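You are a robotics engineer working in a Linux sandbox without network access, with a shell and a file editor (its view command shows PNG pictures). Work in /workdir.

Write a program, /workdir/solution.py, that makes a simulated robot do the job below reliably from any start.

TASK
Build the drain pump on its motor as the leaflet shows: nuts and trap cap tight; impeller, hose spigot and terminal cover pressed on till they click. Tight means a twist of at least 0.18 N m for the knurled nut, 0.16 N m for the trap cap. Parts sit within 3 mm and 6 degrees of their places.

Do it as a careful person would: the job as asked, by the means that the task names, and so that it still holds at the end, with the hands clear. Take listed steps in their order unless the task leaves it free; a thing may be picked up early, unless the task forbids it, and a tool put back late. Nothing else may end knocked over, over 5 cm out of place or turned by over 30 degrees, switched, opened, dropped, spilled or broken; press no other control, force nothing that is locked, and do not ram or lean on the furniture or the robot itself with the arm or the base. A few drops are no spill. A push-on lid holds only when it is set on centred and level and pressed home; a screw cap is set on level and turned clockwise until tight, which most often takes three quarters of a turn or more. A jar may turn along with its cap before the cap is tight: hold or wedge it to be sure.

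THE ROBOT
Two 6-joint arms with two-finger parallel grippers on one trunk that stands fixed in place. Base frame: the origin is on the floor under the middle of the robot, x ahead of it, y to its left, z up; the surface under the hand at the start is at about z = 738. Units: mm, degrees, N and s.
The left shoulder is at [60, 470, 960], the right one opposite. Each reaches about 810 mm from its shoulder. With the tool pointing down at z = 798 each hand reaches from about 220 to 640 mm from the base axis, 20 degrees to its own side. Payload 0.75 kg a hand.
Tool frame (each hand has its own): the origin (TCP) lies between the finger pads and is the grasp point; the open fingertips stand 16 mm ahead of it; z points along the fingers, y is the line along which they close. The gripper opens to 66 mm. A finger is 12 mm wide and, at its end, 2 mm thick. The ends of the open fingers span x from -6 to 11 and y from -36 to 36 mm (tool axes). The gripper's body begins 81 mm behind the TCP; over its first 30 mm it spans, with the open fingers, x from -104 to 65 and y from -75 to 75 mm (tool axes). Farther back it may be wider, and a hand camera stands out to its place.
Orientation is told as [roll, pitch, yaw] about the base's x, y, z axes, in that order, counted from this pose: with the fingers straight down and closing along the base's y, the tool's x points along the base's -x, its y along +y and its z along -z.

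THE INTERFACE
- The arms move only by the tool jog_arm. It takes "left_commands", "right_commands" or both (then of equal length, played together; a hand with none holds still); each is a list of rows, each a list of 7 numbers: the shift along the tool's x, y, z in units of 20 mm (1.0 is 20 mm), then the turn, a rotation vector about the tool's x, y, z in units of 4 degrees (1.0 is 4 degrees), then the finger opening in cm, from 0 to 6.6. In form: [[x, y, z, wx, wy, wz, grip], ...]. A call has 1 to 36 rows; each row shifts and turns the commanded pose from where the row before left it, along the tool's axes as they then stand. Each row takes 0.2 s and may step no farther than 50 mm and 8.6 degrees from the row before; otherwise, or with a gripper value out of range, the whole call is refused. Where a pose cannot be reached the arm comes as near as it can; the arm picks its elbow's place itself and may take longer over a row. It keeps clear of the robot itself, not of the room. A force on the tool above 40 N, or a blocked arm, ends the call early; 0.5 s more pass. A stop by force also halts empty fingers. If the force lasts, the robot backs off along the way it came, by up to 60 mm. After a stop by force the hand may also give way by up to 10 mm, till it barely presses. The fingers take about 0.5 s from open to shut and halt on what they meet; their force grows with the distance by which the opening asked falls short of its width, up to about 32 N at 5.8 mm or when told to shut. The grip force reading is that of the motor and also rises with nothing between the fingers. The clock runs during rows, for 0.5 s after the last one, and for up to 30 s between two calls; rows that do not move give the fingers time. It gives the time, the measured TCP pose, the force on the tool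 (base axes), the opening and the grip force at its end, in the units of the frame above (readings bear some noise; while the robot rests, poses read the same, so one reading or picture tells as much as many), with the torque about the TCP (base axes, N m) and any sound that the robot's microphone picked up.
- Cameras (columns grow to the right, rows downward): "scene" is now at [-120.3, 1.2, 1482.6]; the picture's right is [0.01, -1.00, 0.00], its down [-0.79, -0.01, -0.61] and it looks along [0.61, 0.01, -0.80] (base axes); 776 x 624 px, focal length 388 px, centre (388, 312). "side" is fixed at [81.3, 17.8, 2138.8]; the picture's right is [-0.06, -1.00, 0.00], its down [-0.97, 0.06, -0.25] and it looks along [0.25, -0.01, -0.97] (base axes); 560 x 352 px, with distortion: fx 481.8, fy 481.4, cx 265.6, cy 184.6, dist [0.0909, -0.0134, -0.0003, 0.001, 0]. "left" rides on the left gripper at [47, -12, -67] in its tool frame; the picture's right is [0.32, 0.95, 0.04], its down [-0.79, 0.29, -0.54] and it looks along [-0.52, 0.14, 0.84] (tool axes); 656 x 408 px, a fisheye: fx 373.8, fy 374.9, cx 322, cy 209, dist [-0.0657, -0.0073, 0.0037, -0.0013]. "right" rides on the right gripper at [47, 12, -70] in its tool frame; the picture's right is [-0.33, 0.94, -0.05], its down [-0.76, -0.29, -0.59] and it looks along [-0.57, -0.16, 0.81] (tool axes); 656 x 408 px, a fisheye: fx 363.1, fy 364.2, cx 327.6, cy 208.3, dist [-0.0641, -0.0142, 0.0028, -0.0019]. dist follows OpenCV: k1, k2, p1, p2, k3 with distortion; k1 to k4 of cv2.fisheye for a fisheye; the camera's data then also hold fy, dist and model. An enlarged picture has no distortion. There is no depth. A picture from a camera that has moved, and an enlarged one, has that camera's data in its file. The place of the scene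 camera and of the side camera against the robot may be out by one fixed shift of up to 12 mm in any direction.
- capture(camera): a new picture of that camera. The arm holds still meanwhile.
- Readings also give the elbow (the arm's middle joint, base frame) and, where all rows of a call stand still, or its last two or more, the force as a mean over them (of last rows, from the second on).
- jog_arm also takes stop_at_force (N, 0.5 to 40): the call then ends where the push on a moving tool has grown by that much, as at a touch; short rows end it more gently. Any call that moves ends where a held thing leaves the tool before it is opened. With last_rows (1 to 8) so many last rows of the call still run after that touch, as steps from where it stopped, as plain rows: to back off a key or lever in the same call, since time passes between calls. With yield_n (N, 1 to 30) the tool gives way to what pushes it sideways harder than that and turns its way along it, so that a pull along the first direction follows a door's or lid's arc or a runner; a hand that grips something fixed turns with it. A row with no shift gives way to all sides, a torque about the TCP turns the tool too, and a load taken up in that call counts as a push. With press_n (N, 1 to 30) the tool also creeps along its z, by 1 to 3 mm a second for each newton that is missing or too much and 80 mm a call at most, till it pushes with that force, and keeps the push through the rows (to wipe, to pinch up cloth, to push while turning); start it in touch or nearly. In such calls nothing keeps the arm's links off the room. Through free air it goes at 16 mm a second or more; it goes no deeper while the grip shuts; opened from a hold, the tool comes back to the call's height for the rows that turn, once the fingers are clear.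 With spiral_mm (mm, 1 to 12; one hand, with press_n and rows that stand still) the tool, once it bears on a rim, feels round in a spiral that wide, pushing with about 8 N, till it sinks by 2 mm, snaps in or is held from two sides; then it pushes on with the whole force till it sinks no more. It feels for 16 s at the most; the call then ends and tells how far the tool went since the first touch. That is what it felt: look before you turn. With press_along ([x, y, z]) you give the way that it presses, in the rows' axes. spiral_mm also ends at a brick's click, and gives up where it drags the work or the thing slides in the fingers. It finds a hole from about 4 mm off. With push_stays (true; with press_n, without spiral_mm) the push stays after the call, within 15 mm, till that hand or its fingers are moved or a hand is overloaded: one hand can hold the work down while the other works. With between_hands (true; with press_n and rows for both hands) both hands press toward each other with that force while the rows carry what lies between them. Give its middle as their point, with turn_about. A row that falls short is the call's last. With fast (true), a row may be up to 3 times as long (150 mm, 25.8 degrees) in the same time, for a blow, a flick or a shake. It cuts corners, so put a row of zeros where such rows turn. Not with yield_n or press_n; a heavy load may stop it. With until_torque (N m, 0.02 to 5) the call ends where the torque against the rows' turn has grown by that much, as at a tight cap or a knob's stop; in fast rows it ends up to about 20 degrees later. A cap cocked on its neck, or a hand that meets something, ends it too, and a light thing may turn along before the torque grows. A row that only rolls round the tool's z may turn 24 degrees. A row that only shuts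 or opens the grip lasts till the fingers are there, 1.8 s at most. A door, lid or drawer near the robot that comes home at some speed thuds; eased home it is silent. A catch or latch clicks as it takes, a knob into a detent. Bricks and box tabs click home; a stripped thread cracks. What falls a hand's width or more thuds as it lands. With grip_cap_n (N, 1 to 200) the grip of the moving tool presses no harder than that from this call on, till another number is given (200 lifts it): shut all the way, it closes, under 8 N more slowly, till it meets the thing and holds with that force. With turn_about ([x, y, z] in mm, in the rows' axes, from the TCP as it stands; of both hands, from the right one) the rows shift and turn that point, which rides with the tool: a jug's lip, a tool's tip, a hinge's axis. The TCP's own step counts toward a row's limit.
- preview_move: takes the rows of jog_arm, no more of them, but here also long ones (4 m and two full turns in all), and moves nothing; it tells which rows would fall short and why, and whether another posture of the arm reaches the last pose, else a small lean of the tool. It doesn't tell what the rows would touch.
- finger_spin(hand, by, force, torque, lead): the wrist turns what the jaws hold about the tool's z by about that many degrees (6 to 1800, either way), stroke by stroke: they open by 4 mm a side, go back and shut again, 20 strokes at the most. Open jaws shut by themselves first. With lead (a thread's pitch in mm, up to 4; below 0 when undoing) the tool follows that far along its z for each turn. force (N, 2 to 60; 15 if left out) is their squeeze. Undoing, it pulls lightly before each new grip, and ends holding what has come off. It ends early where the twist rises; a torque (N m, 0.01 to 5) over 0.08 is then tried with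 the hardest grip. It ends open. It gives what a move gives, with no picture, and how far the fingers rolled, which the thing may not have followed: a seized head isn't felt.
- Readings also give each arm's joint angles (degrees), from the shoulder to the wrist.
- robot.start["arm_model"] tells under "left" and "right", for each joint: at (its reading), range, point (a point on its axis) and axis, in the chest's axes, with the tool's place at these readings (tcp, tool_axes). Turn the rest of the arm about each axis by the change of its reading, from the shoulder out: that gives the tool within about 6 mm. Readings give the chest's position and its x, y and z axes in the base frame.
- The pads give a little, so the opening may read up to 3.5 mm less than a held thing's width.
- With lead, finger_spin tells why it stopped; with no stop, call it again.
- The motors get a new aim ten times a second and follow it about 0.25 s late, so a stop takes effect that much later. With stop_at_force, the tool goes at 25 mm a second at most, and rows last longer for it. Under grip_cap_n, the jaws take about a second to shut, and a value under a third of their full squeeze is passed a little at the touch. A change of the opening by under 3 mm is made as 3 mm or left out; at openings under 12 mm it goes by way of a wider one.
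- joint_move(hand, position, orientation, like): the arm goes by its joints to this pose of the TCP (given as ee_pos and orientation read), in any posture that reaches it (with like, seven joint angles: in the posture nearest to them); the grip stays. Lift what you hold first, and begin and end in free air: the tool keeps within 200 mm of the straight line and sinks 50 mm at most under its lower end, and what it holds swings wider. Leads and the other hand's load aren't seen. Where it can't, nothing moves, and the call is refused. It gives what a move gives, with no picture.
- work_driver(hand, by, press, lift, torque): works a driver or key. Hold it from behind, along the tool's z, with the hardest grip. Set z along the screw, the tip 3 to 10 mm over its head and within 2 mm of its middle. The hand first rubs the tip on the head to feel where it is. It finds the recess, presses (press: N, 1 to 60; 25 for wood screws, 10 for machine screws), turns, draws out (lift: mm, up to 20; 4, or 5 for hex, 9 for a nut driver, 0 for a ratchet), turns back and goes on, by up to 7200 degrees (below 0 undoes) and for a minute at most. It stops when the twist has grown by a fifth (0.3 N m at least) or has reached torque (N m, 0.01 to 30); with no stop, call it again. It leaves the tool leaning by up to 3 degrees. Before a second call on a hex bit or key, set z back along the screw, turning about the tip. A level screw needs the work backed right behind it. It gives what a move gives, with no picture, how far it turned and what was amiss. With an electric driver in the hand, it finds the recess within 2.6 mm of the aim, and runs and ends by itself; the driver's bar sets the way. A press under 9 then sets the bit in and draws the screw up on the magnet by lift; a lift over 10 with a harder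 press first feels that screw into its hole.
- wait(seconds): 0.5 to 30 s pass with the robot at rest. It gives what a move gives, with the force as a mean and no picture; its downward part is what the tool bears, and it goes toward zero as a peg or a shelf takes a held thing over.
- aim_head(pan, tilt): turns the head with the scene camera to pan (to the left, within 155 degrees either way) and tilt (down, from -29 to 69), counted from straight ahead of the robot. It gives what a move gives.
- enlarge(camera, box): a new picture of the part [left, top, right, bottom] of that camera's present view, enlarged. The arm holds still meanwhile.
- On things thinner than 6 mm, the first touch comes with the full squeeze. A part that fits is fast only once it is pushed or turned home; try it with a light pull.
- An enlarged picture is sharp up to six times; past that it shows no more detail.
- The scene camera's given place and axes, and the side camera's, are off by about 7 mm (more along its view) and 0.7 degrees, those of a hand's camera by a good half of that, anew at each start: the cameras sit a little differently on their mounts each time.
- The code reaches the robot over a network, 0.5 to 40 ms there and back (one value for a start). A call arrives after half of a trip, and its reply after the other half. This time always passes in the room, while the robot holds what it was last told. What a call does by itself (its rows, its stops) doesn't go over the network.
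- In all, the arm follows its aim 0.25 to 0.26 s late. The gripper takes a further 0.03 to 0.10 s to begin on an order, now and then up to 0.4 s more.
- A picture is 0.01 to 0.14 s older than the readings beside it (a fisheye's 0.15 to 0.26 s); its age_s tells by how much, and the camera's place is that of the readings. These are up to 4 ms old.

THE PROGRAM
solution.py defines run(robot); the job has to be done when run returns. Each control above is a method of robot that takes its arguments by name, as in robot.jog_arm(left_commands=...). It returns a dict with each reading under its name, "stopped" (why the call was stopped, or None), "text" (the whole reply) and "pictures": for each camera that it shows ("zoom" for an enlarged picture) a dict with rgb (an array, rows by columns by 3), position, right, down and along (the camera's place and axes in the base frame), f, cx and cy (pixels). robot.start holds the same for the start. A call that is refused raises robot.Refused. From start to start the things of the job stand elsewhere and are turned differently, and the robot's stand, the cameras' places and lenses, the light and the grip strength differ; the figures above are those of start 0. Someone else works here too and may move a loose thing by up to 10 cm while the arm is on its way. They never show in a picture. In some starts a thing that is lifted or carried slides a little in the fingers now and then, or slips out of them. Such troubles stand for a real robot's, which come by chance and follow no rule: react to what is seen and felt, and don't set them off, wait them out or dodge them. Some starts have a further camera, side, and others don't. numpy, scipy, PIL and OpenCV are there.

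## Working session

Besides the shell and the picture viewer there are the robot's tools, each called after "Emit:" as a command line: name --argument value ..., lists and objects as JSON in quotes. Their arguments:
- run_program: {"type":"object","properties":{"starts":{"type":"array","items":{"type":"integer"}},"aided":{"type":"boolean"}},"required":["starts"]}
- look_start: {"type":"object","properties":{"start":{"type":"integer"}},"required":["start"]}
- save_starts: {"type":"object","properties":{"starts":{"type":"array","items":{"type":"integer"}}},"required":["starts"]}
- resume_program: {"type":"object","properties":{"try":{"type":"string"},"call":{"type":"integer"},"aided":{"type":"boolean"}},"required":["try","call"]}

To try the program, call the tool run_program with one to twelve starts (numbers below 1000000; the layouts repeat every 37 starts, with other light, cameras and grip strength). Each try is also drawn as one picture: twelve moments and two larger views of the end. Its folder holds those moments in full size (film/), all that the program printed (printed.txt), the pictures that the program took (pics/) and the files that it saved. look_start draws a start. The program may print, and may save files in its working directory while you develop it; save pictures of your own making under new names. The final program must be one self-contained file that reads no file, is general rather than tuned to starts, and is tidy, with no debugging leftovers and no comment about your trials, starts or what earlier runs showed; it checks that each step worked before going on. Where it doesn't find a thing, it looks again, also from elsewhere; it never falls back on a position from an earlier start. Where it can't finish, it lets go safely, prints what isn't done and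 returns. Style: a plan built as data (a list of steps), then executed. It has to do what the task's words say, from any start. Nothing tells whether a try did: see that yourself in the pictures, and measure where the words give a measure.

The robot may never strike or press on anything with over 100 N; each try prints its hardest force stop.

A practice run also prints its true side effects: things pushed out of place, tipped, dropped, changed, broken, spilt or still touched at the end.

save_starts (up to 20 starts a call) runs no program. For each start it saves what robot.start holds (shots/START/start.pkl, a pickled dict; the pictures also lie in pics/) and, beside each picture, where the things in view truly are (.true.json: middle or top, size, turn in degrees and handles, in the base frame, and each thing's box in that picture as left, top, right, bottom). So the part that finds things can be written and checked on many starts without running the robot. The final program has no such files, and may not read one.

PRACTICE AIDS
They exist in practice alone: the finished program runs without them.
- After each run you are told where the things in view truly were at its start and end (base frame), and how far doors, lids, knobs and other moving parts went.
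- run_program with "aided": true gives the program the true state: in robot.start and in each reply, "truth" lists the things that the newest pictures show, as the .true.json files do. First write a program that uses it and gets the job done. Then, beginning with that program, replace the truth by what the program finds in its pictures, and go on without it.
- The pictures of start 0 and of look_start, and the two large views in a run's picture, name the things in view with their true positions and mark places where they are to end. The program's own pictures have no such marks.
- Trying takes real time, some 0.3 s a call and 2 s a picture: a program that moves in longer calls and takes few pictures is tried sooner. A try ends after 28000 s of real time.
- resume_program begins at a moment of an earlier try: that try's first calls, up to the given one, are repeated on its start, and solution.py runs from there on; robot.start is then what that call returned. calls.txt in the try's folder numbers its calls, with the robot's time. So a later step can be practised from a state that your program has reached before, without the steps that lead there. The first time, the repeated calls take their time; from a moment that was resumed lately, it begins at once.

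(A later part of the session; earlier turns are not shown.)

Emit:
run_program --starts '[0,2,3,10,16,19,4]' --aided true

```text
start 0: the program crashed; ended at 0 s after 0 calls; force stops 0; side effects: none; picture: runs/045_start0/film.png
truly, at the start (base frame, mm): pump motor middle [507.0, -54.0, 796.0], turned 87.0 degrees; magnet rotor middle [453.0, 54.0, 770.0], turned 55.0 degrees; shaft seal middle [367.0, -342.0, 746.0]; gasket ring middle [343.0, 322.0, 742.0]; pump housing middle [629.0, 175.0, 776.0], turned -157.0 degrees; check valve middle [437.0, -190.0, 751.0], turned 127.0 degrees; coin strainer middle [389.0, -230.0, 758.0], turned 20.0 degrees; impeller middle [314.0, -90.0, 749.0], turned 75.0 degrees; knurled nut middle [501.0, -404.0, 746.0], turned -140.0 degrees; knurled nut middle [351.0, -13.0, 746.0], turned 32.0 degrees; knurled nut middle [315.0, -311.0, 746.0], turned -152.0 degrees; hose spigot middle [585.0, 367.0, 755.0], turned -65.0 degrees; trap cap middle [565.0, -214.0, 753.0], turned -40.0 degrees; terminal cover middle [437.0, 140.0, 748.0], turned -31.0 degrees; rotor block middle [353.0, 61.0, 748.0], turned -73.0 degrees
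truly, at the end (base frame, mm): pump motor middle [507.0, -54.0, 796.0], turned 87.0 degrees; magnet rotor middle [453.0, 54.0, 770.0], turned 55.0 degrees; shaft seal middle [367.0, -342.0, 746.0]; gasket ring middle [343.0, 322.0, 742.0]; pump housing middle [629.0, 175.0, 776.0], turned -157.0 degrees; check valve middle [437.0, -190.0, 751.0], turned 127.0 degrees; coin strainer middle [389.0, -230.0, 758.0], turned 20.0 degrees; impeller middle [314.0, -90.0, 749.0], turned 75.0 degrees; knurled nut middle [501.0, -404.0, 746.0], turned -140.0 degrees; knurled nut middle [351.0, -13.0, 746.0], turned 32.0 degrees; knurled nut middle [315.0, -311.0, 746.0], turned -152.0 degrees; hose spigot middle [585.0, 367.0, 755.0], turned -65.0 degrees; trap cap middle [565.0, -214.0, 753.0], turned -40.0 degrees; terminal cover middle [437.0, 140.0, 748.0], turned -31.0 degrees; rotor block middle [353.0, 61.0, 748.0], turned -73.0 degrees
Traceback (most recent call last):
  File "solution.py", line 361, in <module>
    SQUEEZED = {GASKET: squeezed_ring(24.95, 28.65, 8, 3.0, 2.75), SEAL: squeezed_ring(7.3, 16.2, 15, 2.0, 0.9)}
                                                                         ~~~~~~~~~~~~~^^^^^^^^^^^^^^^^^^^^^^^^^
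  File "solution.py", line 336, in squeezed_ring
    return Model(blockers=[(radius(inner, a) + 0.5, radius(outer, a) - 0.5, -2.4, 2.4, 0.4, height - 0.4, a) for a in angles[1:]],
  File "solution.py", line 118, in __init__
    self.height, self.radius = self.cloud[:, 2].max(), np.hypot(*self.cloud[:, :2].T).max()
                               ~~~~~~~~~~~~~~~~~~~~^^
ValueError: zero-size array to reduction operation maximum which has no identity

start 2: the program crashed; ended at 0 s after 0 calls; force stops 0; side effects: none; picture: runs/045_start2/film.png
truly, at the start (base frame, mm): pump motor middle [366.0, -43.0, 806.0], turned 87.0 degrees; magnet rotor middle [317.0, 391.0, 778.0], turned 15.0 degrees; shaft seal middle [345.0, -280.0, 752.0]; gasket ring middle [475.0, 308.0, 747.0]; pump housing middle [489.0, 125.0, 785.0], turned 82.0 degrees; check valve middle [366.0, 96.0, 758.0], turned -90.0 degrees; coin strainer middle [572.0, -119.0, 765.0], turned -45.0 degrees; impeller middle [342.0, -441.0, 755.0], turned 41.0 degrees; knurled nut middle [451.0, 443.0, 752.0], turned 34.0 degrees; knurled nut middle [403.0, 191.0, 752.0], turned 102.0 degrees; knurled nut middle [231.0, -289.0, 752.0], turned -34.0 degrees; hose spigot middle [244.0, -339.0, 761.0], turned -176.0 degrees; trap cap middle [558.0, -414.0, 759.0], turned 13.0 degrees; terminal cover middle [417.0, -258.0, 754.0], turned 31.0 degrees; rotor block middle [331.0, 216.0, 754.0], turned -129.0 degrees
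truly, at the end (base frame, mm): pump motor middle [366.0, -43.0, 806.0], turned 87.0 degrees; magnet rotor middle [317.0, 391.0, 778.0], turned 15.0 degrees; shaft seal middle [345.0, -280.0, 752.0]; gasket ring middle [475.0, 308.0, 747.0]; pump housing middle [489.0, 125.0, 785.0], turned 82.0 degrees; check valve middle [366.0, 96.0, 758.0], turned -90.0 degrees; coin strainer middle [572.0, -119.0, 765.0], turned -45.0 degrees; impeller middle [342.0, -441.0, 755.0], turned 41.0 degrees; knurled nut middle [451.0, 443.0, 752.0], turned 34.0 degrees; knurled nut middle [403.0, 191.0, 752.0], turned 102.0 degrees; knurled nut middle [231.0, -289.0, 752.0], turned -34.0 degrees; hose spigot middle [244.0, -339.0, 761.0], turned -176.0 degrees; trap cap middle [558.0, -414.0, 759.0], turned 13.0 degrees; terminal cover middle [417.0, -258.0, 754.0], turned 31.0 degrees; rotor block middle [331.0, 216.0, 754.0], turned -129.0 degrees
Traceback (most recent call last):
  File "solution.py", line 361, in <module>
    SQUEEZED = {GASKET: squeezed_ring(24.95, 28.65, 8, 3.0, 2.75), SEAL: squeezed_ring(7.3, 16.2, 15, 2.0, 0.9)}
                                                                         ~~~~~~~~~~~~~^^^^^^^^^^^^^^^^^^^^^^^^^
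  File "solution.py", line 336, in squeezed_ring
    return Model(blockers=[(radius(inner, a) + 0.5, radius(outer, a) - 0.5, -2.4, 2.4, 0.4, height - 0.4, a) for a in angles[1:]],
  File "solution.py", line 118, in __init__
    self.height, self.radius = self.cloud[:, 2].max(), np.hypot(*self.cloud[:, :2].T).max()
                               ~~~~~~~~~~~~~~~~~~~~^^
ValueError: zero-size array to reduction operation maximum which has no identity

start 3: the program crashed; ended at 0 s after 0 calls; force stops 0; side effects: none; picture: runs/045_start3/film.png
truly, at the start (base frame, mm): pump motor middle [430.0, -120.0, 794.0], turned -15.0 degrees; magnet rotor middle [274.0, 63.0, 767.0], turned -72.0 degrees; shaft seal middle [341.0, -390.0, 741.0]; gasket ring middle [542.0, 294.0, 737.0]; pump housing middle [477.0, 124.0, 774.0], turned -124.0 degrees; check valve middle [267.0, -251.0, 747.0], turned 22.0 degrees; coin strainer middle [545.0, -430.0, 755.0], turned 48.0 degrees; impeller middle [625.0, -284.0, 745.0], turned 90.0 degrees; knurled nut middle [290.0, 251.0, 742.0], turned -4.0 degrees; knurled nut middle [402.0, 394.0, 742.0], turned 14.0 degrees; knurled nut middle [261.0, -416.0, 742.0], turned -173.0 degrees; hose spigot middle [395.0, -429.0, 751.0], turned 76.0 degrees; trap cap middle [489.0, -327.0, 749.0], turned -98.0 degrees; terminal cover middle [333.0, -325.0, 744.0], turned -19.0 degrees; rotor block middle [353.0, 186.0, 744.0], turned -115.0 degrees; leaflet middle [728.0, 9.0, 874.0], turned -95.0 degrees
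truly, at the end (base frame, mm): pump motor middle [430.0, -120.0, 794.0], turned -15.0 degrees; magnet rotor middle [274.0, 63.0, 767.0], turned -72.0 degrees; shaft seal middle [341.0, -390.0, 741.0]; gasket ring middle [542.0, 294.0, 737.0]; pump housing middle [477.0, 124.0, 774.0], turned -124.0 degrees; check valve middle [267.0, -251.0, 747.0], turned 22.0 degrees; coin strainer middle [545.0, -430.0, 755.0], turned 48.0 degrees; impeller middle [625.0, -284.0, 745.0], turned 90.0 degrees; knurled nut middle [290.0, 251.0, 742.0], turned -4.0 degrees; knurled nut middle [402.0, 394.0, 742.0], turned 14.0 degrees; knurled nut middle [261.0, -416.0, 742.0], turned -173.0 degrees; hose spigot middle [395.0, -429.0, 751.0], turned 76.0 degrees; trap cap middle [489.0, -327.0, 749.0], turned -98.0 degrees; terminal cover middle [333.0, -325.0, 744.0], turned -19.0 degrees; rotor block middle [353.0, 186.0, 744.0], turned -115.0 degrees; leaflet middle [728.0, 9.0, 874.0], turned -95.0 degrees
Traceback (most recent call last):
  File "solution.py", line 361, in <module>
    SQUEEZED = {GASKET: squeezed_ring(24.95, 28.65, 8, 3.0, 2.75), SEAL: squeezed_ring(7.3, 16.2, 15, 2.0, 0.9)}
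                                                                         ~~~~~~~~~~~~~^^^^^^^^^^^^^^^^^^^^^^^^^
  File "solution.py", line 336, in squeezed_ring
    return Model(blockers=[(radius(inner, a) + 0.5, radius(outer, a) - 0.5, -2.4, 2.4, 0.4, height - 0.4, a) for a in angles[1:]],
  File "solution.py", line 118, in __init__
    self.height, self.radius = self.cloud[:, 2].max(), np.hypot(*self.cloud[:, :2].T).max()
                               ~~~~~~~~~~~~~~~~~~~~^^
ValueError: zero-size array to reduction operation maximum which has no identity

start 10: the program crashed; ended at 0 s after 0 calls; force stops 0; side effects: none; picture: runs/045_start10/film.png
truly, at the start (base frame, mm): pump motor middle [493.0, 59.0, 800.0], turned 85.0 degrees; magnet rotor middle [389.0, 615.0, 774.0], turned -77.0 degrees; shaft seal middle [286.0, 569.0, 749.0]; gasket ring middle [567.0, 473.0, 744.0]; pump housing middle [537.0, 327.0, 780.0], turned 94.0 degrees; check valve middle [339.0, 462.0, 754.0], turned -115.0 degrees; coin strainer middle [348.0, -236.0, 761.0], turned -136.0 degrees; impeller middle [584.0, 200.0, 752.0], turned 10.0 degrees; knurled nut middle [443.0, 210.0, 749.0], turned -63.0 degrees; knurled nut middle [326.0, 92.0, 749.0], turned -79.0 degrees; knurled nut middle [330.0, 14.0, 749.0], turned 24.0 degrees; hose spigot middle [519.0, -92.0, 758.0], turned 142.0 degrees; trap cap middle [378.0, -114.0, 756.0], turned -101.0 degrees; terminal cover middle [416.0, -188.0, 751.0], turned -10.0 degrees; rotor block middle [370.0, 314.0, 751.0], turned -44.0 degrees
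truly, at the end (base frame, mm): pump motor middle [493.0, 59.0, 800.0], turned 85.0 degrees; magnet rotor middle [389.0, 615.0, 774.0], turned -77.0 degrees; shaft seal middle [286.0, 569.0, 749.0]; gasket ring middle [567.0, 473.0, 744.0]; pump housing middle [537.0, 327.0, 780.0], turned 94.0 degrees; check valve middle [339.0, 462.0, 754.0], turned -115.0 degrees; coin strainer middle [348.0, -236.0, 761.0], turned -136.0 degrees; impeller middle [584.0, 200.0, 752.0], turned 10.0 degrees; knurled nut middle [443.0, 210.0, 749.0], turned -63.0 degrees; knurled nut middle [326.0, 92.0, 749.0], turned -79.0 degrees; knurled nut middle [330.0, 14.0, 749.0], turned 24.0 degrees; hose spigot middle [519.0, -92.0, 758.0], turned 142.0 degrees; trap cap middle [378.0, -114.0, 756.0], turned -101.0 degrees; terminal cover middle [416.0, -188.0, 751.0], turned -10.0 degrees; rotor block middle [370.0, 314.0, 751.0], turned -44.0 degrees
Traceback (most recent call last):
  File "solution.py", line 361, in <module>
    SQUEEZED = {GASKET: squeezed_ring(24.95, 28.65, 8, 3.0, 2.75), SEAL: squeezed_ring(7.3, 16.2, 15, 2.0, 0.9)}
                                                                         ~~~~~~~~~~~~~^^^^^^^^^^^^^^^^^^^^^^^^^
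  File "solution.py", line 336, in squeezed_ring
    return Model(blockers=[(radius(inner, a) + 0.5, radius(outer, a) - 0.5, -2.4, 2.4, 0.4, height - 0.4, a) for a in angles[1:]],
  File "solution.py", line 118, in __init__
    self.height, self.radius = self.cloud[:, 2].max(), np.hypot(*self.cloud[:, :2].T).max()
                               ~~~~~~~~~~~~~~~~~~~~^^
ValueError: zero-size array to reduction operation maximum which has no identity

start 16: the program crashed; ended at 0 s after 0 calls; force stops 0; side effects: none; picture: runs/045_start16/film.png
truly, at the start (base frame, mm): pump motor middle [550.0, 45.0, 794.0], turned 129.0 degrees; magnet rotor middle [362.0, 377.0, 770.0], turned 168.0 degrees; shaft seal middle [639.0, -260.0, 748.0]; gasket ring middle [519.0, 178.0, 744.0]; pump housing middle [678.0, 262.0, 776.0], turned 143.0 degrees; check valve middle [418.0, -292.0, 753.0], turned 126.0 degrees; coin strainer middle [369.0, -146.0, 759.0], turned -68.0 degrees; impeller middle [445.0, 373.0, 751.0], turned 52.0 degrees; knurled nut middle [376.0, -40.0, 748.0], turned 163.0 degrees; knurled nut middle [345.0, 278.0, 748.0], turned 140.0 degrees; knurled nut middle [562.0, -224.0, 748.0], turned -55.0 degrees; hose spigot middle [670.0, -121.0, 756.0], turned 156.0 degrees; trap cap middle [482.0, -187.0, 754.0], turned -116.0 degrees; terminal cover middle [576.0, -140.0, 750.0], turned 177.0 degrees; rotor block middle [433.0, 235.0, 750.0], turned -68.0 degrees
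truly, at the end (base frame, mm): pump motor middle [550.0, 45.0, 794.0], turned 129.0 degrees; magnet rotor middle [362.0, 377.0, 770.0], turned 168.0 degrees; shaft seal middle [639.0, -260.0, 748.0]; gasket ring middle [519.0, 178.0, 744.0]; pump housing middle [678.0, 262.0, 776.0], turned 143.0 degrees; check valve middle [418.0, -292.0, 753.0], turned 126.0 degrees; coin strainer middle [369.0, -146.0, 759.0], turned -68.0 degrees; impeller middle [445.0, 373.0, 751.0], turned 52.0 degrees; knurled nut middle [376.0, -40.0, 748.0], turned 163.0 degrees; knurled nut middle [345.0, 278.0, 748.0], turned 140.0 degrees; knurled nut middle [562.0, -224.0, 748.0], turned -55.0 degrees; hose spigot middle [670.0, -121.0, 756.0], turned 156.0 degrees; trap cap middle [482.0, -187.0, 754.0], turned -116.0 degrees; terminal cover middle [576.0, -140.0, 750.0], turned 177.0 degrees; rotor block middle [433.0, 235.0, 750.0], turned -68.0 degrees
Traceback (most recent call last):
  File "solution.py", line 361, in <module>
    SQUEEZED = {GASKET: squeezed_ring(24.95, 28.65, 8, 3.0, 2.75), SEAL: squeezed_ring(7.3, 16.2, 15, 2.0, 0.9)}
                                                                         ~~~~~~~~~~~~~^^^^^^^^^^^^^^^^^^^^^^^^^
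  File "solution.py", line 336, in squeezed_ring
    return Model(blockers=[(radius(inner, a) + 0.5, radius(outer, a) - 0.5, -2.4, 2.4, 0.4, height - 0.4, a) for a in angles[1:]],
  File "solution.py", line 118, in __init__
    self.height, self.radius = self.cloud[:, 2].max(), np.hypot(*self.cloud[:, :2].T).max()
                               ~~~~~~~~~~~~~~~~~~~~^^
ValueError: zero-size array to reduction operation maximum which has no identity

start 19: the program crashed; ended at 0 s after 0 calls; force stops 0; side effects: none; picture: runs/045_start19/film.png
truly, at the start (base frame, mm): pump motor middle [560.0, 68.0, 784.0], turned 44.0 degrees; magnet rotor middle [351.0, -122.0, 761.0], turned 150.0 degrees; shaft seal middle [416.0, -233.0, 738.0]; gasket ring middle [400.0, 375.0, 734.0]; pump housing middle [652.0, 287.0, 766.0], turned 53.0 degrees; check valve middle [321.0, -388.0, 743.0], turned -172.0 degrees; coin strainer middle [633.0, -419.0, 749.0], turned -57.0 degrees; impeller middle [449.0, 498.0, 741.0], turned 126.0 degrees; knurled nut middle [412.0, -22.0, 738.0], turned -128.0 degrees; knurled nut middle [356.0, -290.0, 738.0], turned -99.0 degrees; knurled nut middle [513.0, -211.0, 738.0], turned -50.0 degrees; hose spigot middle [535.0, -148.0, 746.0], turned 67.0 degrees; trap cap middle [511.0, 443.0, 744.0], turned -89.0 degrees; terminal cover middle [460.0, -203.0, 740.0], turned 161.0 degrees; rotor block middle [428.0, 196.0, 759.0], turned -120.0 degrees
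truly, at the end (base frame, mm): pump motor middle [560.0, 68.0, 784.0], turned 44.0 degrees; magnet rotor middle [351.0, -122.0, 761.0], turned 150.0 degrees; shaft seal middle [416.0, -233.0, 738.0]; gasket ring middle [400.0, 375.0, 734.0]; pump housing middle [652.0, 287.0, 766.0], turned 53.0 degrees; check valve middle [321.0, -388.0, 743.0], turned -172.0 degrees; coin strainer middle [633.0, -419.0, 749.0], turned -57.0 degrees; impeller middle [449.0, 498.0, 741.0], turned 126.0 degrees; knurled nut middle [412.0, -22.0, 738.0], turned -128.0 degrees; knurled nut middle [356.0, -290.0, 738.0], turned -99.0 degrees; knurled nut middle [513.0, -211.0, 738.0], turned -50.0 degrees; hose spigot middle [535.0, -148.0, 746.0], turned 67.0 degrees; trap cap middle [511.0, 443.0, 744.0], turned -89.0 degrees; terminal cover middle [460.0, -203.0, 740.0], turned 161.0 degrees; rotor block middle [428.0, 196.0, 759.0], turned -120.0 degrees
Traceback (most recent call last):
  File "solution.py", line 361, in <module>
    SQUEEZED = {GASKET: squeezed_ring(24.95, 28.65, 8, 3.0, 2.75), SEAL: squeezed_ring(7.3, 16.2, 15, 2.0, 0.9)}
                                                                         ~~~~~~~~~~~~~^^^^^^^^^^^^^^^^^^^^^^^^^
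  File "solution.py", line 336, in squeezed_ring
    return Model(blockers=[(radius(inner, a) + 0.5, radius(outer, a) - 0.5, -2.4, 2.4, 0.4, height - 0.4, a) for a in angles[1:]],
  File "solution.py", line 118, in __init__
    self.height, self.radius = self.cloud[:, 2].max(), np.hypot(*self.cloud[:, :2].T).max()
                               ~~~~~~~~~~~~~~~~~~~~^^
ValueError: zero-size array to reduction operation maximum which has no identity

start 4: the program crashed; ended at 0 s after 0 calls; force stops 0; side effects: none; picture: runs/045_start4/film.png
truly, at the start (base frame, mm): pump motor middle [415.0, 23.0, 790.0], turned -109.0 degrees; magnet rotor middle [285.0, 290.0, 765.0], turned 141.0 degrees; shaft seal middle [418.0, 421.0, 740.0]; gasket ring middle [306.0, 370.0, 737.0]; pump housing middle [507.0, 201.0, 770.0], turned 134.0 degrees; check valve middle [403.0, -171.0, 746.0], turned 7.0 degrees; coin strainer middle [439.0, -333.0, 753.0], turned 174.0 degrees; impeller middle [246.0, -410.0, 744.0], turned 88.0 degrees; knurled nut middle [558.0, -93.0, 741.0], turned 8.0 degrees; knurled nut middle [403.0, -130.0, 741.0], turned -134.0 degrees; knurled nut middle [261.0, -64.0, 741.0], turned 26.0 degrees; hose spigot middle [312.0, -171.0, 749.0], turned 126.0 degrees; trap cap middle [340.0, -365.0, 747.0], turned -89.0 degrees; terminal cover middle [625.0, 315.0, 743.0], turned 73.0 degrees; rotor block middle [359.0, 214.0, 743.0], turned -128.0 degrees; rubber mount middle [674.0, -539.0, 746.0], turned -47.0 degrees
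truly, at the end (base frame, mm): pump motor middle [415.0, 23.0, 790.0], turned -109.0 degrees; magnet rotor middle [285.0, 290.0, 765.0], turned 141.0 degrees; shaft seal middle [418.0, 421.0, 740.0]; gasket ring middle [306.0, 370.0, 737.0]; pump housing middle [507.0, 201.0, 770.0], turned 134.0 degrees; check valve middle [403.0, -171.0, 746.0], turned 7.0 degrees; coin strainer middle [439.0, -333.0, 753.0], turned 174.0 degrees; impeller middle [246.0, -410.0, 744.0], turned 88.0 degrees; knurled nut middle [558.0, -93.0, 741.0], turned 8.0 degrees; knurled nut middle [403.0, -130.0, 741.0], turned -134.0 degrees; knurled nut middle [261.0, -64.0, 741.0], turned 26.0 degrees; hose spigot middle [312.0, -171.0, 749.0], turned 126.0 degrees; trap cap middle [340.0, -365.0, 747.0], turned -89.0 degrees; terminal cover middle [625.0, 315.0, 743.0], turned 73.0 degrees; rotor block middle [359.0, 214.0, 743.0], turned -128.0 degrees; rubber mount middle [674.0, -539.0, 746.0], turned -47.0 degrees
Traceback (most recent call last):
  File "solution.py", line 361, in <module>
    SQUEEZED = {GASKET: squeezed_ring(24.95, 28.65, 8, 3.0, 2.75), SEAL: squeezed_ring(7.3, 16.2, 15, 2.0, 0.9)}
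                                                                         ~~~~~~~~~~~~~^^^^^^^^^^^^^^^^^^^^^^^^^
  File "solution.py", line 336, in squeezed_ring
    return Model(blockers=[(radius(inner, a) + 0.5, radius(outer, a) - 0.5, -2.4, 2.4, 0.4, height - 0.4, a) for a in angles[1:]],
  File "solution.py", line 118, in __init__
    self.height, self.radius = self.cloud[:, 2].max(), np.hypot(*self.cloud[:, :2].T).max()
                               ~~~~~~~~~~~~~~~~~~~~^^
ValueError: zero-size array to reduction operation maximum which has no identity
```

```bash
cd /workdir && ls && wc -l src/*.py && cat build.py && cat src/c_parts.py
```

```text
build.py
d2.py
dev.py
devtail.py
dims.py
dims2.py
dry.py
ed.py
exp.py
exp2.py
exp3.py
exp4.py
exp5.py
exp6.py
exp7.py
lay.py
lg.sh
mont.py
pics
rng.py
runs
s1.py
s2.py
s3.py
s4.py
s5.py
shots
solution.py
src
start0
t1.py
t2.py
t3.py
t4.py
t5.py
t6.py
t7.py
t8.py
t9.py
tmp
   92 src/a_geom.py
  224 src/b_vision.py
  106 src/c_parts.py
   39 src/d_kin.py
   71 src/e_est.py
  212 src/f_arm.py
   99 src/g_world.py
  217 src/g_xfind.py
  188 src/h_plan.py
  505 src/i_job.py
 1753 total
import sys,glob,os,re
names=sys.argv[1]
code=''.join(open(f).read() for f in sorted(glob.glob('/workdir/src/*.py')) if names in('all','final') or os.path.basename(f)[0] in names)
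if names=='final': code=''.join(l for l in code.splitlines(True) if not l.rstrip().endswith('# dev'))
for f in sys.argv[2:]: code+='\n\n'+(open(f).read() if f.endswith('.py') else f+'\n')
open('/workdir/solution.py','w').write(code); compile(code,'solution.py','exec')
import ast,builtins
tree=ast.parse(code); bound=set(dir(builtins))
for n in ast.walk(tree):
    if isinstance(n,ast.Name) and not isinstance(n.ctx,ast.Load): bound.add(n.id)
    elif isinstance(n,(ast.FunctionDef,ast.ClassDef,ast.ExceptHandler)): bound.add(n.name)
    elif isinstance(n,ast.arg): bound.add(n.arg)
    elif isinstance(n,ast.alias): bound.add(n.asname or n.name)
bad={n.id for n in ast.walk(tree) if isinstance(n,ast.Name)}-bound
if bad: print('UNDEFINED',bad)


# ---------------------------------------------------------------- the pump, at its nominal size

STUDS = [tuple(60 * toward(angle * DEG)[:2]) for angle in (90, -35, 215)]
AXIS, OUTLET, TERMINALS = (0, 0), tuple(62 * toward(28 * DEG)[:2]), (0, -72.2)


def turned_part(*outline):
    return Model([(0, 0, outline)])


def squeezed_ring(inner, outer, height, dent, bulge):
    """A rubber ring that is pressed in from both sides along y."""
    def radius(round_radius, angle):
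        return round_radius + bulge * math.cos(angle) ** 2 - dent * math.sin(angle) ** 2

    angles = np.linspace(0, 2 * math.pi, 37)
    rims = [[radius(r, a) * toward(a) + z * Z for a in angles] for r in (inner, outer) for z in (0.4, height - 0.4)]
    return Model(blockers=[(radius(inner, a) + 0.5, radius(outer, a) - 0.5, -2.4, 2.4, 0.4, height - 0.4, a) for a in angles[1:]],
                 lines=[pair for rim in rims for pair in zip(rim, rim[1:])])


MOTOR = Model(
    [(0, 0, [(24, 6), (24, 46.6), (37, 46.6), (37, 54), (23.9, 54), (23.9, 56.8), (17.4, 56.8), (17, 45), (11, 45), (11, 12)])]
    + [(x, y, [(6.9, 6), (6.9, 90.3), (3, 90.3), (3, 114), (2.2, 115), (0, 115)]) for x, y in STUDS],
    [(-75, 75, -105, 80, 5.5, 6, 0), (-24.2, 24.2, -90, -56, 42, 45.7, 0), (-14.2, 14.2, -79.3, -65, 45.7, 51.4, 0),
     (-44, 44, -90.4, -88.6, 6, 44.2, 0), (-44, 44, -45.3, -43.5, 6, 44.2, 0),
     (4, 10, -72.5, -71.9, 51.4, 60.8, 0), (-10, -4, -72.5, -71.9, 51.4, 60.8, 0)]
    + [(30, 68.5, -8.5, 8.5, 47, 53.7, heading(stud)) for stud in STUDS],
    [(-40, 40, -88, -46, 7, 42, 0), (-31, 31, -44, 12, 14, 35, 0), (-28, 28, -95, -90, 14, 35, 0)])
HOUSING = Model(
    [(0, 0, [(29.5, 0), (37, 0), (37, 46), (35, 48), (28, 48), (28, 64), (24, 64), (24, 75), (23, 76), (20.4, 76),
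             (18.9, 74.5), (18.9, 42.4), (11.6, 42.4), (11.6, 40), (29.5, 40), (29.5, 0)]),
     (*OUTLET, [(0, 16), (16.6, 16), (16.6, 38), (13, 38), (13, 52.5), (12, 53.6), (10.6, 53.6), (9.4, 52.4), (9.4, 34), (0, 34)])]
    + [(x, y, [(3.7, 36), (10.6, 36), (10.6, 48), (3.7, 48), (3.7, 36)]) for x, y in STUDS],
    [(33, 54, -4.9, 4.9, 36.4, 47.6, heading(stud)) for stud in STUDS],
    [(33, 50, -8, 8, 18, 36, heading(OUTLET))])
ROTOR = turned_part((0, 0), (8, 0), (9.9, 2), (9.9, 32.3), (9.2, 33), (6.5, 33), (6.5, 53.9), (5.3, 55.1), (3, 55.1),
                    (3, 63.3), (2.2, 64.2), (0, 64.2))
SEAL = turned_part((6.9, 0), (15.4, 0), (16.4, 1), (16.4, 14), (15.4, 15), (8.15, 15), (6.9, 13.75), (6.9, 0))
IMPELLER = Model([(0, 0, [(0, 0), (8, 0), (8, 20.5), (6.5, 22), (0, 22)])],
                 [(7, 22, -1.45, 1.45, 0.1, 11.8, yaw * DEG) for yaw in (45, 135, 225, 315)])
GASKET = turned_part((24.85, 0), (28, 0), (28.75, 0.8), (28.75, 7.4), (28.15, 8), (25.6, 8), (24.85, 7.2), (24.85, 0))
SQUEEZED = {GASKET: squeezed_ring(24.95, 28.65, 8, 3.0, 2.75), SEAL: squeezed_ring(7.3, 16.2, 15, 2.0, 0.9)}
NUT = turned_part((3.25, 0), (7, 0), (7, 5.2), (12.4, 5.2), (12.4, 14.95), (11.35, 16), (3.25, 16), (3.25, 0))
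VALVE = turned_part((0, 0), (8, 0), (8.95, 1), (8.95, 20), (8.95, 22.5), (6, 26), (0, 26))
SPIGOT = turned_part((14.5, 0), (16.5, 0), (16.5, 29), (14.4, 31), (11.1, 31), (11.1, 51), (10, 52), (7.8, 52), (7.8, 27),
                     (13.4, 27), (13.4, 1.2), (14.5, 0))
STRAINER = turned_part((0, 0), (16.5, 0), (18.55, 1.6), (18.55, 39.4), (17.95, 40), (15.45, 40), (15.45, 3), (0, 3))
CAP = turned_part((0, 26), (24.5, 26), (24.5, 0), (27.95, 0), (27.95, 27.9), (26.95, 29), (0, 29))
COVER = Model([], [(-18, 18, -11, 11, 0, 20, 0), (-14.7, 14.7, -7.7, 7.7, 0, 3, 0)])
BLOCK = Model([(0, 0, [(11, 20.02), (11, -0.02)])], [(-30, 30, -30, 30, 0, 20, 0)])

WOOD, BLACK, PALE, BLUE, GREEN, RED, YELLOW, UNSEEN = range(8)
# A grip is across the part's axis, which crosses the pads `ahead` of the tool's z. Rubber is held by a `dent`
# of so many mm. A cant of 90 degrees takes the part by its ends.
Grip = namedtuple("Grip", "height width ahead dent cant", defaults=(3.0, 0, 0))
# paint: a colour, then (colour, normal, offset) for what lies beyond a plane;
# postures: (tilt, spin) in degrees in which it can lie, the usual one first;
# period: the turn in degrees after which it fits again, 0 for any turn;
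# pinch: the grip to fit the part with; waist: the grip to carry it with; squeeze in N
Kind = namedtuple("Kind", "name model paint postures period pinch waist squeeze", defaults=(None, None, 200))
UP, SIDE, OVER = (0, 0), (90, 0), (180, 0)
KINDS = {kind.name: kind for kind in [
    Kind("motor", MOTOR, [BLACK, (RED, -Y, 46), (PALE, -Z, -6.1)], [UP], 360),
    Kind("housing", HOUSING, [PALE], [UP], 360, Grip(74, 48), Grip(74, 48), 30),
    Kind("magnet rotor", ROTOR, [BLACK, (PALE, Z, 33.1)], [UP, SIDE], 0, Grip(50, 13), Grip(28, 20), 15),
    Kind("shaft seal", SEAL, [BLUE], [UP, SIDE], 0, Grip(13, 33, 3, 3.8), Grip(11, 33, 3, 3.8), 8),
    Kind("impeller", IMPELLER, [PALE], [UP, SIDE, (135, 0)], 90, Grip(19.5, 16), Grip(20, 16), 30),
    Kind("gasket ring", GASKET, [RED], [UP], 0, Grip(6.6, 57.5, 3.3, 5.8), Grip(6.6, 57.5, 3.3, 5.8), 6),
    Kind("knurled nut", NUT, [BLACK], [UP, SIDE, OVER], 0, Grip(12.5, 25, 0), Grip(12.5, 25), 30),
    Kind("check valve", VALVE, [RED, (BLACK, Z, 20)], [UP, SIDE, OVER], 0, Grip(22, 18), Grip(16, 18), 12),
    Kind("hose spigot", SPIGOT, [PALE], [SIDE, UP, OVER], 0, Grip(40, 22), Grip(21, 33), 30),
    Kind("coin strainer", STRAINER, [GREEN], [UP, SIDE, OVER], 0, Grip(36, 37), Grip(28, 37), 12),
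    Kind("trap cap", CAP, [BLACK], [UP, SIDE, OVER], 0, Grip(16, 56, 0), Grip(16, 56), 25),
    Kind("terminal cover", COVER, [YELLOW], [UP, SIDE, (90, 90), OVER], 180, Grip(14, 22), Grip(12, 22), 25),
    Kind("rotor block", BLOCK, [WOOD], [UP, SIDE], 90),
]}


# ---------------------------------------------------------------- the hand, in the tool's frame

# rail, hand camera, body with the spare camera mount, wrist: (x0, x1, half width, z0, z1)
HAND_BOXES = [(-30, 24, 77, -110, -79), (20, 64, 26, -92, -67), (-118, 24, 29, -150, -98), (-42, 42, 42, -240, -150)]
HAND_CORNERS = np.array([(x, y, z1) for x0, x1, half, _, z1 in HAND_BOXES for x in (x0, x1) for y in (-half, half)])
PINCH = 10.0 * Z


def finger_edges(width):
    """The edges of both fingers that stand out in a hand camera's picture, in the tool's frame."""
    edges = [((-1.27, -0.07, 16), (-15.71, 3.96, -24)), ((8.61, 3.52, 14), (14.25, 15.76, -14)), ((8.21, -0.07, 16), (-1.27, -0.07, 16))]
    return Model(lines=[[(x, side * (width / 2 + y), z) for x, y, z in edge] for edge in edges for side in (-1, 1)])


def hand_room(points, opening):
    """How near a hand comes to any of these points of its tool frame; negative where it meets them."""
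    x, y, z = points[:, 0], np.abs(points[:, 1]), points[:, 2]
    back = np.clip(16 - z, 0, 75)
    solids = [(x - 8.5 - 0.25 * back, -1.5 - 0.4 * back - x, y - opening / 2 - np.minimum(2.5 + 0.44 * back, 30), z - 16, -81 - z)]
    solids += [(x0 - x, x - x1, y - half, z0 - z, z - z1) for x0, x1, half, z0, z1 in HAND_BOXES]
    room = 200.0
    for gaps in solids:
        gaps = np.array(gaps)
        room = (np.linalg.norm(np.maximum(gaps, 0), axis=0) + np.minimum(gaps.max(0), 0)).min(initial=room)
    return room
```

```bash
cd /workdir && cat src/a_geom.py src/b_vision.py
```

```text
import itertools
import math
from collections import namedtuple

import cv2
import numpy as np
from scipy.spatial import cKDTree
from scipy.spatial.transform import Rotation

cv2.setNumThreads(1)
DEG = math.pi / 180
X, Y, Z = np.eye(3)


# ---------------------------------------------------------------- poses (4 x 4, mm)

def rot(vector):
    return cv2.Rodrigues(np.asarray(vector, float))[0]


def rotvec(matrix):
    return Rotation.from_matrix(matrix[:3, :3]).as_rotvec()


def pose(position=(0, 0, 0), rotation=None):
    result = np.eye(4)
    result[:3, 3] = position
    if rotation is not None:
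        result[:3, :3] = rotation
    return result


def inv(t):
    return pose(-t[:3, :3].T @ t[:3, 3], t[:3, :3].T)


def apply(t, points):
    return np.asarray(points, float) @ t[:3, :3].T + t[:3, 3]


def unit(vector):
    return vector / (np.linalg.norm(vector, axis=-1, keepdims=True) + 1e-12)


def norm(vector):
    return float(np.linalg.norm(vector))


def wrap(angle, period=2 * math.pi):
    return (angle + period / 2) % period - period / 2


def heading(vector):
    return math.atan2(vector[1], vector[0])


def tilt(t):
    """The angle in degrees between a pose's z and that of its frame."""
    return math.atan2(norm(t[:2, 2]), t[2, 2]) / DEG


def toward(angle):
    return np.array([math.cos(angle), math.sin(angle), 0.0])


def shifted(t, shift):
    return pose(t[:3, 3] + shift, t[:3, :3])


def turned(t, vector, about):
    """The pose after a turn (rotation vector, base axes) about a point."""
    r = rot(vector)
    return pose(about + r @ (t[:3, 3] - about), r @ t[:3, :3])


def twist(step):
    """Pose from three shifts and a rotation vector."""
    return pose(step[:3], rot(step[3:]))


def untwist(t):
    return np.r_[t[:3, 3], rotvec(t)]


def upright(position, yaw=0.0):
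    return pose(position, rot(Z * yaw))


def turn_between(a, b):
    """Rotation vector of the least turn that takes direction a to direction b."""
    axis = np.cross(a, b)
    return unit(axis) * math.atan2(norm(axis), a @ b)


# ---------------------------------------------------------------- solid models

class Model:
    """Turned solids (x, y, outline as (radius, height) pairs, counter-clockwise) and boxes
    (x0, x1, y0, y1, z0, z1, yaw). Blockers are boxes that only hide, lines are bare edges."""

    def __init__(self, lathes=(), boxes=(), blockers=(), lines=()):
        cones = [(x, y, *a, *b) for x, y, outline in lathes for a, b in zip(outline, outline[1:])]
        cones = np.array(cones, float).reshape(-1, 6)
        flat = np.abs(cones[:, 3] - cones[:, 5]) < 1e-2
        self.discs, self.cones = cones[flat], cones[~flat]
        self.circles = list(dict.fromkeys((x, y, r, z) for x, y, outline in lathes for r, z in outline if r > 0))
        self.boxes = [np.array(box, float) for box in (*boxes, *blockers)]
        self.lines = [(np.array(a, float), np.array(b, float)) for a, b in lines]
        for box in boxes:
            corners = np.array(list(itertools.product(box[0:2], box[2:4], box[4:6]))) @ rot(Z * box[6]).T
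            self.lines += [(corners[i], corners[i | bit]) for i in range(8) for bit in (1, 2, 4) if not i & bit]
        cloud = [self.edges(np.array([0, 0, 1e4]), 5.0)[0]]
        for x, y, r0, z0, r1, z1 in self.cones:
            for share in np.linspace(0, 1, int(abs(z1 - z0) / 9) + 2)[1:-1]:
                ring = np.linspace(0, 2 * math.pi, int(r0) + 3, endpoint=False)
                cloud.append([(r0 + share * (r1 - r0)) * toward(a) + (x, y, z0 + share * (z1 - z0)) for a in ring])
        self.cloud = np.vstack(cloud)
        self.height, self.radius = self.cloud[:, 2].max(), np.hypot(*self.cloud[:, :2].T).max()

    def edges(self, eye, step):
        """Points and directions along all creases and along the outlines seen from the eye."""
        points, tangents = [], []
        for x, y, r, z in self.circles:
            a = np.linspace(0, 2 * math.pi, max(10, int(6.28 * r / step + 0.37)), endpoint=False) + z
            points.append(np.c_[x + r * np.cos(a), y + r * np.sin(a), 0 * a + z])
            tangents.append(np.c_[-np.sin(a), np.cos(a), 0 * a])
        lines = list(self.lines)
        for x, y, r0, z0, r1, z1 in self.cones:
            cosine = (r0 + (r1 - r0) * (eye[2] - z0) / (z1 - z0)) / (math.hypot(eye[0] - x, eye[1] - y) + 1e-9)
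            if abs(cosine) < 0.97 and abs(z1 - z0) > 2.5:
                for sign in (-1, 1):
                    out = toward(heading(eye - (x, y, 0)) + sign * math.acos(cosine))
                    lines.append(((r0 + 0.01) * out + (x, y, z0), (r1 + 0.01) * out + (x, y, z1)))
        for a, b in lines:
            count = int(norm(b - a) / step + 0.37)
            points.append(a + np.outer((np.arange(count) + 0.5) / max(count, 1), b - a))
            tangents.append(np.tile(unit(b - a), (count, 1)))
        return np.vstack(points), np.vstack(tangents)

    def first_hit(self, eye, points):
        """Share of the way from the eye to each point at which the model is first met."""
        d = points - eye
        d[np.abs(d) < 1e-9] = 1e-9
        dx, dy, dz = d[:, :1], d[:, 1:2], d[:, 2:]
        best = np.full(len(d), np.inf)
        if len(self.discs):
            x, y, r0, z0, r1, _ = self.discs.T
            t = (z0 - eye[2]) / dz
            rr = (eye[0] - x + t * dx) ** 2 + (eye[1] - y + t * dy) ** 2
            best = np.where((t > 0) & ((rr - r0 ** 2) * (rr - r1 ** 2) <= 0), t, np.inf).min(1)
        if len(self.cones):
            x, y, r0, z0, r1, z1 = self.cones.T
            k = (r1 - r0) / (z1 - z0)
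            ex, ey, er = eye[0] - x, eye[1] - y, r0 + k * (eye[2] - z0)
            a = dx ** 2 + dy ** 2 - (k * dz) ** 2 + 1e-12
            b = ex * dx + ey * dy - er * k * dz
            gap = b * b - a * (ex ** 2 + ey ** 2 - er ** 2)
            root = np.sqrt(np.abs(gap))
            for t in ((-b - root) / a, (-b + root) / a):
                z = eye[2] + t * dz
                best = np.minimum(best, np.where((gap > 0) & (t > 0) & ((z - z0) * (z - z1) <= 0), t, np.inf).min(1))
        for box in self.boxes:
            r = rot(Z * box[6])
            way = d @ r + 1e-12
            low, high = (box[0:6:2] - eye @ r) / way, (box[1:6:2] - eye @ r) / way
            near, far = np.minimum(low, high).max(1), np.maximum(low, high).min(1)
            best = np.minimum(best, np.where((near < far) & (near > 0), near, np.inf))
        return best

    def hides(self, eye, points):
        return self.first_hit(eye, points) < 1 - 0.25 / np.linalg.norm(points - eye, axis=1)


# ---------------------------------------------------------------- pictures and edge fitting

Fit = namedtuple("Fit", "pose information support count")


class View:
    """An undistorted picture. All poses in here are in the camera's frame."""
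    BINS = 8

    def __init__(self, picture):
        self.rgb = picture["rgb"]
        self.f, self.centre = float(picture["f"]), np.array([picture["cx"], picture["cy"]], float) - 0.5
        u, _, vt = np.linalg.svd(np.c_[picture["right"], picture["down"], picture["along"]])
        self.told = pose(picture["position"], u @ vt)
        self.size = np.array(self.rgb.shape[1::-1])
        self.free = np.ones(self.rgb.shape[:2], np.uint8)
        tone = cv2.GaussianBlur(self.rgb.astype(np.float32), (0, 0), 0.8)
        self.tone = np.sqrt((tone + 6) / (np.percentile(tone[::8, ::8], 90) + 30))
        self._distances = None

    def project(self, points):
        return self.f * points[..., :2] / np.maximum(points[..., 2:], 1.0) + self.centre

    def ray(self, pixels):
        flat = (np.asarray(pixels, float) - self.centre) / self.f
        return np.concatenate([flat, np.ones_like(flat[..., :1])], -1)

    def shows(self, points):
        uv = self.project(points)
        inside = (points[:, 2] > 5) & (uv > 3).all(1) & (uv < self.size - 4).all(1)
        uv = np.clip(uv, 0, self.size - 1).astype(int)
        return inside & (self.free[uv[:, 1], uv[:, 0]] > 0)

    def distances(self):
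        """For each edge direction, the distance in pixels to the nearest clear edge, at half size."""
        if self._distances is None:
            half = cv2.resize(self.tone, None, fx=0.5, fy=0.5, interpolation=cv2.INTER_AREA)
            gx, gy = cv2.Sobel(half, -1, 1, 0), cv2.Sobel(half, -1, 0, 1)
            best = (gx ** 2 + gy ** 2).argmax(2)[..., None]
            gx, gy = (np.take_along_axis(g, best, 2)[..., 0] for g in (gx, gy))
            edge = cv2.Canny((gx * 1000).astype(np.int16), (gy * 1000).astype(np.int16), 170, 330, L2gradient=True) > 0
            angle = np.arctan2(gy, gx) / math.pi * self.BINS
            self._distances = 2 * np.stack([
                cv2.distanceTransform(np.uint8(~(edge & (np.abs(wrap(angle - k, self.BINS)) < 0.95))), cv2.DIST_L2, 3)
                for k in range(self.BINS)]).clip(0, 500)
        return self._distances

    def samples(self, model, where, others, spacing):
        """Visible edge points of the model: pixels, normals and the pixels' change with a twist."""
        eye = inv(where)[:3, 3]
        points, tangents = model.edges(eye, spacing * norm(eye) / self.f)
        for test in [lambda p: ~self.shows(apply(where, p)), lambda p: model.hides(eye, p)] + [
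                lambda p, m=m, t=inv(t): m.hides(t[:3, 3], apply(t @ where, p)) for m, t in others]:
            keep = ~test(points)
            points, tangents = points[keep], tangents[keep]
        seen = apply(where, points)
        uv = self.project(seen)
        along = unit(self.project(seen + 0.01 * tangents @ where[:3, :3].T) - uv)
        moves = [np.tile(axis, (len(points), 1)) for axis in (X, Y, Z)] + [np.cross(axis, points) for axis in (X, Y, Z)]
        moves = np.stack(moves, 1) @ where[:3, :3].T
        change = (self.project(seen[:, None] + 1e-4 * moves) - uv[:, None]) * 1e4
        return uv, np.c_[-along[:, 1], along[:, 0]], change

    def edges_across(self, uv, normals, reach, count=4):
        """The strongest edges along each normal: their offsets and weights."""
        steps = np.arange(-reach - 2, reach + 3, dtype=np.float32)
        along = np.c_[normals[:, 1], -normals[:, 0]]
        strips = [cv2.remap(self.tone, ((uv + k * along)[:, None] + steps[None, :, None] * normals[:, None]).astype(np.float32),
                            None, cv2.INTER_LINEAR, borderMode=cv2.BORDER_REPLICATE) for k in (-2.5, -1, 1, 2.5)]
        mean = sum(strips) / 4
        slope = np.linalg.norm(mean[:, 2:] - mean[:, :-2], axis=2)
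        slant = np.linalg.norm(strips[2] - strips[1], axis=2)[:, 2:-2]
        left, mid, right = slope[:, :-2], slope[:, 1:-1], slope[:, 2:]
        strength = np.where((mid > left) & (mid >= right) & (slant < 0.5 * mid + 0.01) & (mid > 0.03), mid, 0)
        offsets = steps[2:-2] + np.clip(0.5 * (left - right) / (left - 2 * mid + right - 1e-9), -0.5, 0.5)
        top = np.argsort(-strength, 1)[:, :count]
        strength = np.take_along_axis(strength, top, 1)
        return np.take_along_axis(offsets, top, 1), strength ** 2 / (strength ** 2 + 0.12 ** 2)

    def search(self, model, where, spread, others=(), tries=2500):
        """Likely poses round `where`; the columns of spread are twists of one standard deviation."""
        uv, normals, change = self.samples(model, where, others, 7)
        if len(uv) < 12:
            return where
        random = np.random.default_rng(0)
        some = random.permutation(len(uv))[:220]
        uv, normals = uv[some], normals[some]
        change = np.einsum("nkc,kj->jnc", change[some], spread).reshape(spread.shape[1], -1)
        bins = np.round(np.arctan2(normals[:, 1], normals[:, 0]) / math.pi * self.BINS).astype(int) % self.BINS
        maps = self.distances()
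        axes, gains, _ = np.linalg.svd(change / math.sqrt(len(uv)), full_matrices=False)
        crowd = random.normal(size=(tries, len(gains))) * 1.2
        crowd[0] = 0
        width = max(gains[0] * 0.3, 3.0)
        while True:
            at = ((uv.ravel() + crowd @ change) * 0.5 + 0.25).astype(np.int32)
            gap = maps[bins, at[:, 1::2].clip(0, maps.shape[1] - 1), at[:, 0::2].clip(0, maps.shape[2] - 1)]
            score = (1 / (1 + (gap / np.float32(width)) ** 2)).mean(1) - 0.002 * (crowd ** 2).sum(1)
            best = crowd[np.argsort(-score)[:30]]
            if width < 2.5:
                return where @ twist(spread @ best[0])
            jitter = random.normal(size=(30, 25, len(gains))) * np.minimum(0.45 * width / (gains + 1e-9), 0.6)
            jitter[:, 0] = 0
            crowd = (best[:, None] + jitter @ axes.T).reshape(-1, len(gains))
            width *= 0.72

    def refine(self, model, where, spread, others=(), start=None, widths=(4.0, 2.0, 1.1)):
        """Least-squares fit of the model's edges to the picture's, with `where` and spread as the prior."""
        state = np.zeros(spread.shape[1])
        if start is not None:
            state = np.linalg.lstsq(spread, untwist(inv(where) @ start), rcond=None)[0]
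        for width in widths:
            uv, normals, change = self.samples(model, where @ twist(spread @ state), others, 3 + 1.5 * width)
            if len(uv) < 12:
                return Fit(where, np.zeros((6, 6)), 0.0, 0)
            offsets, strength = self.edges_across(uv, normals, int(3 * width + 1))
            full = np.einsum("nkc,nc->nk", change, normals)
            slope, step = full @ spread, np.zeros(len(state))
            trust = min(1.0, 60 / len(uv)) / (0.6 * width) ** 2
            for _ in range(6):
                miss = offsets - (slope @ step)[:, None]
                near = strength * np.exp(-0.5 * (miss / width) ** 2)
                weights = near / (near.sum(1, keepdims=True) + 0.25)
                weight = trust * weights.sum(1)
                step += np.linalg.solve(slope.T @ (slope * weight[:, None]) + np.eye(len(state)),
                                        trust * slope.T @ (weights * miss).sum(1) - state - step)
            state += step
        support = float(((np.abs(miss) < 1.6) * np.sqrt(strength)).max(1).mean())
        return Fit(where @ twist(spread @ state), full.T @ (full * weight[:, None]), support, len(uv))

    def find(self, model, where, spread, others=()):
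        """The better of the fits that begin at the expected pose and at the searched one."""
        starts = [None, self.search(model, where, spread, others)]
        return max((self.refine(model, where, spread, others, start) for start in starts), key=lambda fit: fit.support)


def spread_about(frame, shifts, turns):
    """Twists of a model that is uncertain by shifts (mm) along and turns (degrees) about the axes
    of `frame`, a pose in the model's own frame."""
    axes, origin = frame[:3, :3].T, frame[:3, 3]
    columns = [np.r_[axis * size, 0, 0, 0] for axis, size in zip(axes, np.broadcast_to(shifts, 3)) if size]
    columns += [np.r_[np.cross(origin, axis), axis] * size * DEG for axis, size in zip(axes, np.broadcast_to(turns, 3)) if size]
    return np.array(columns).T
```

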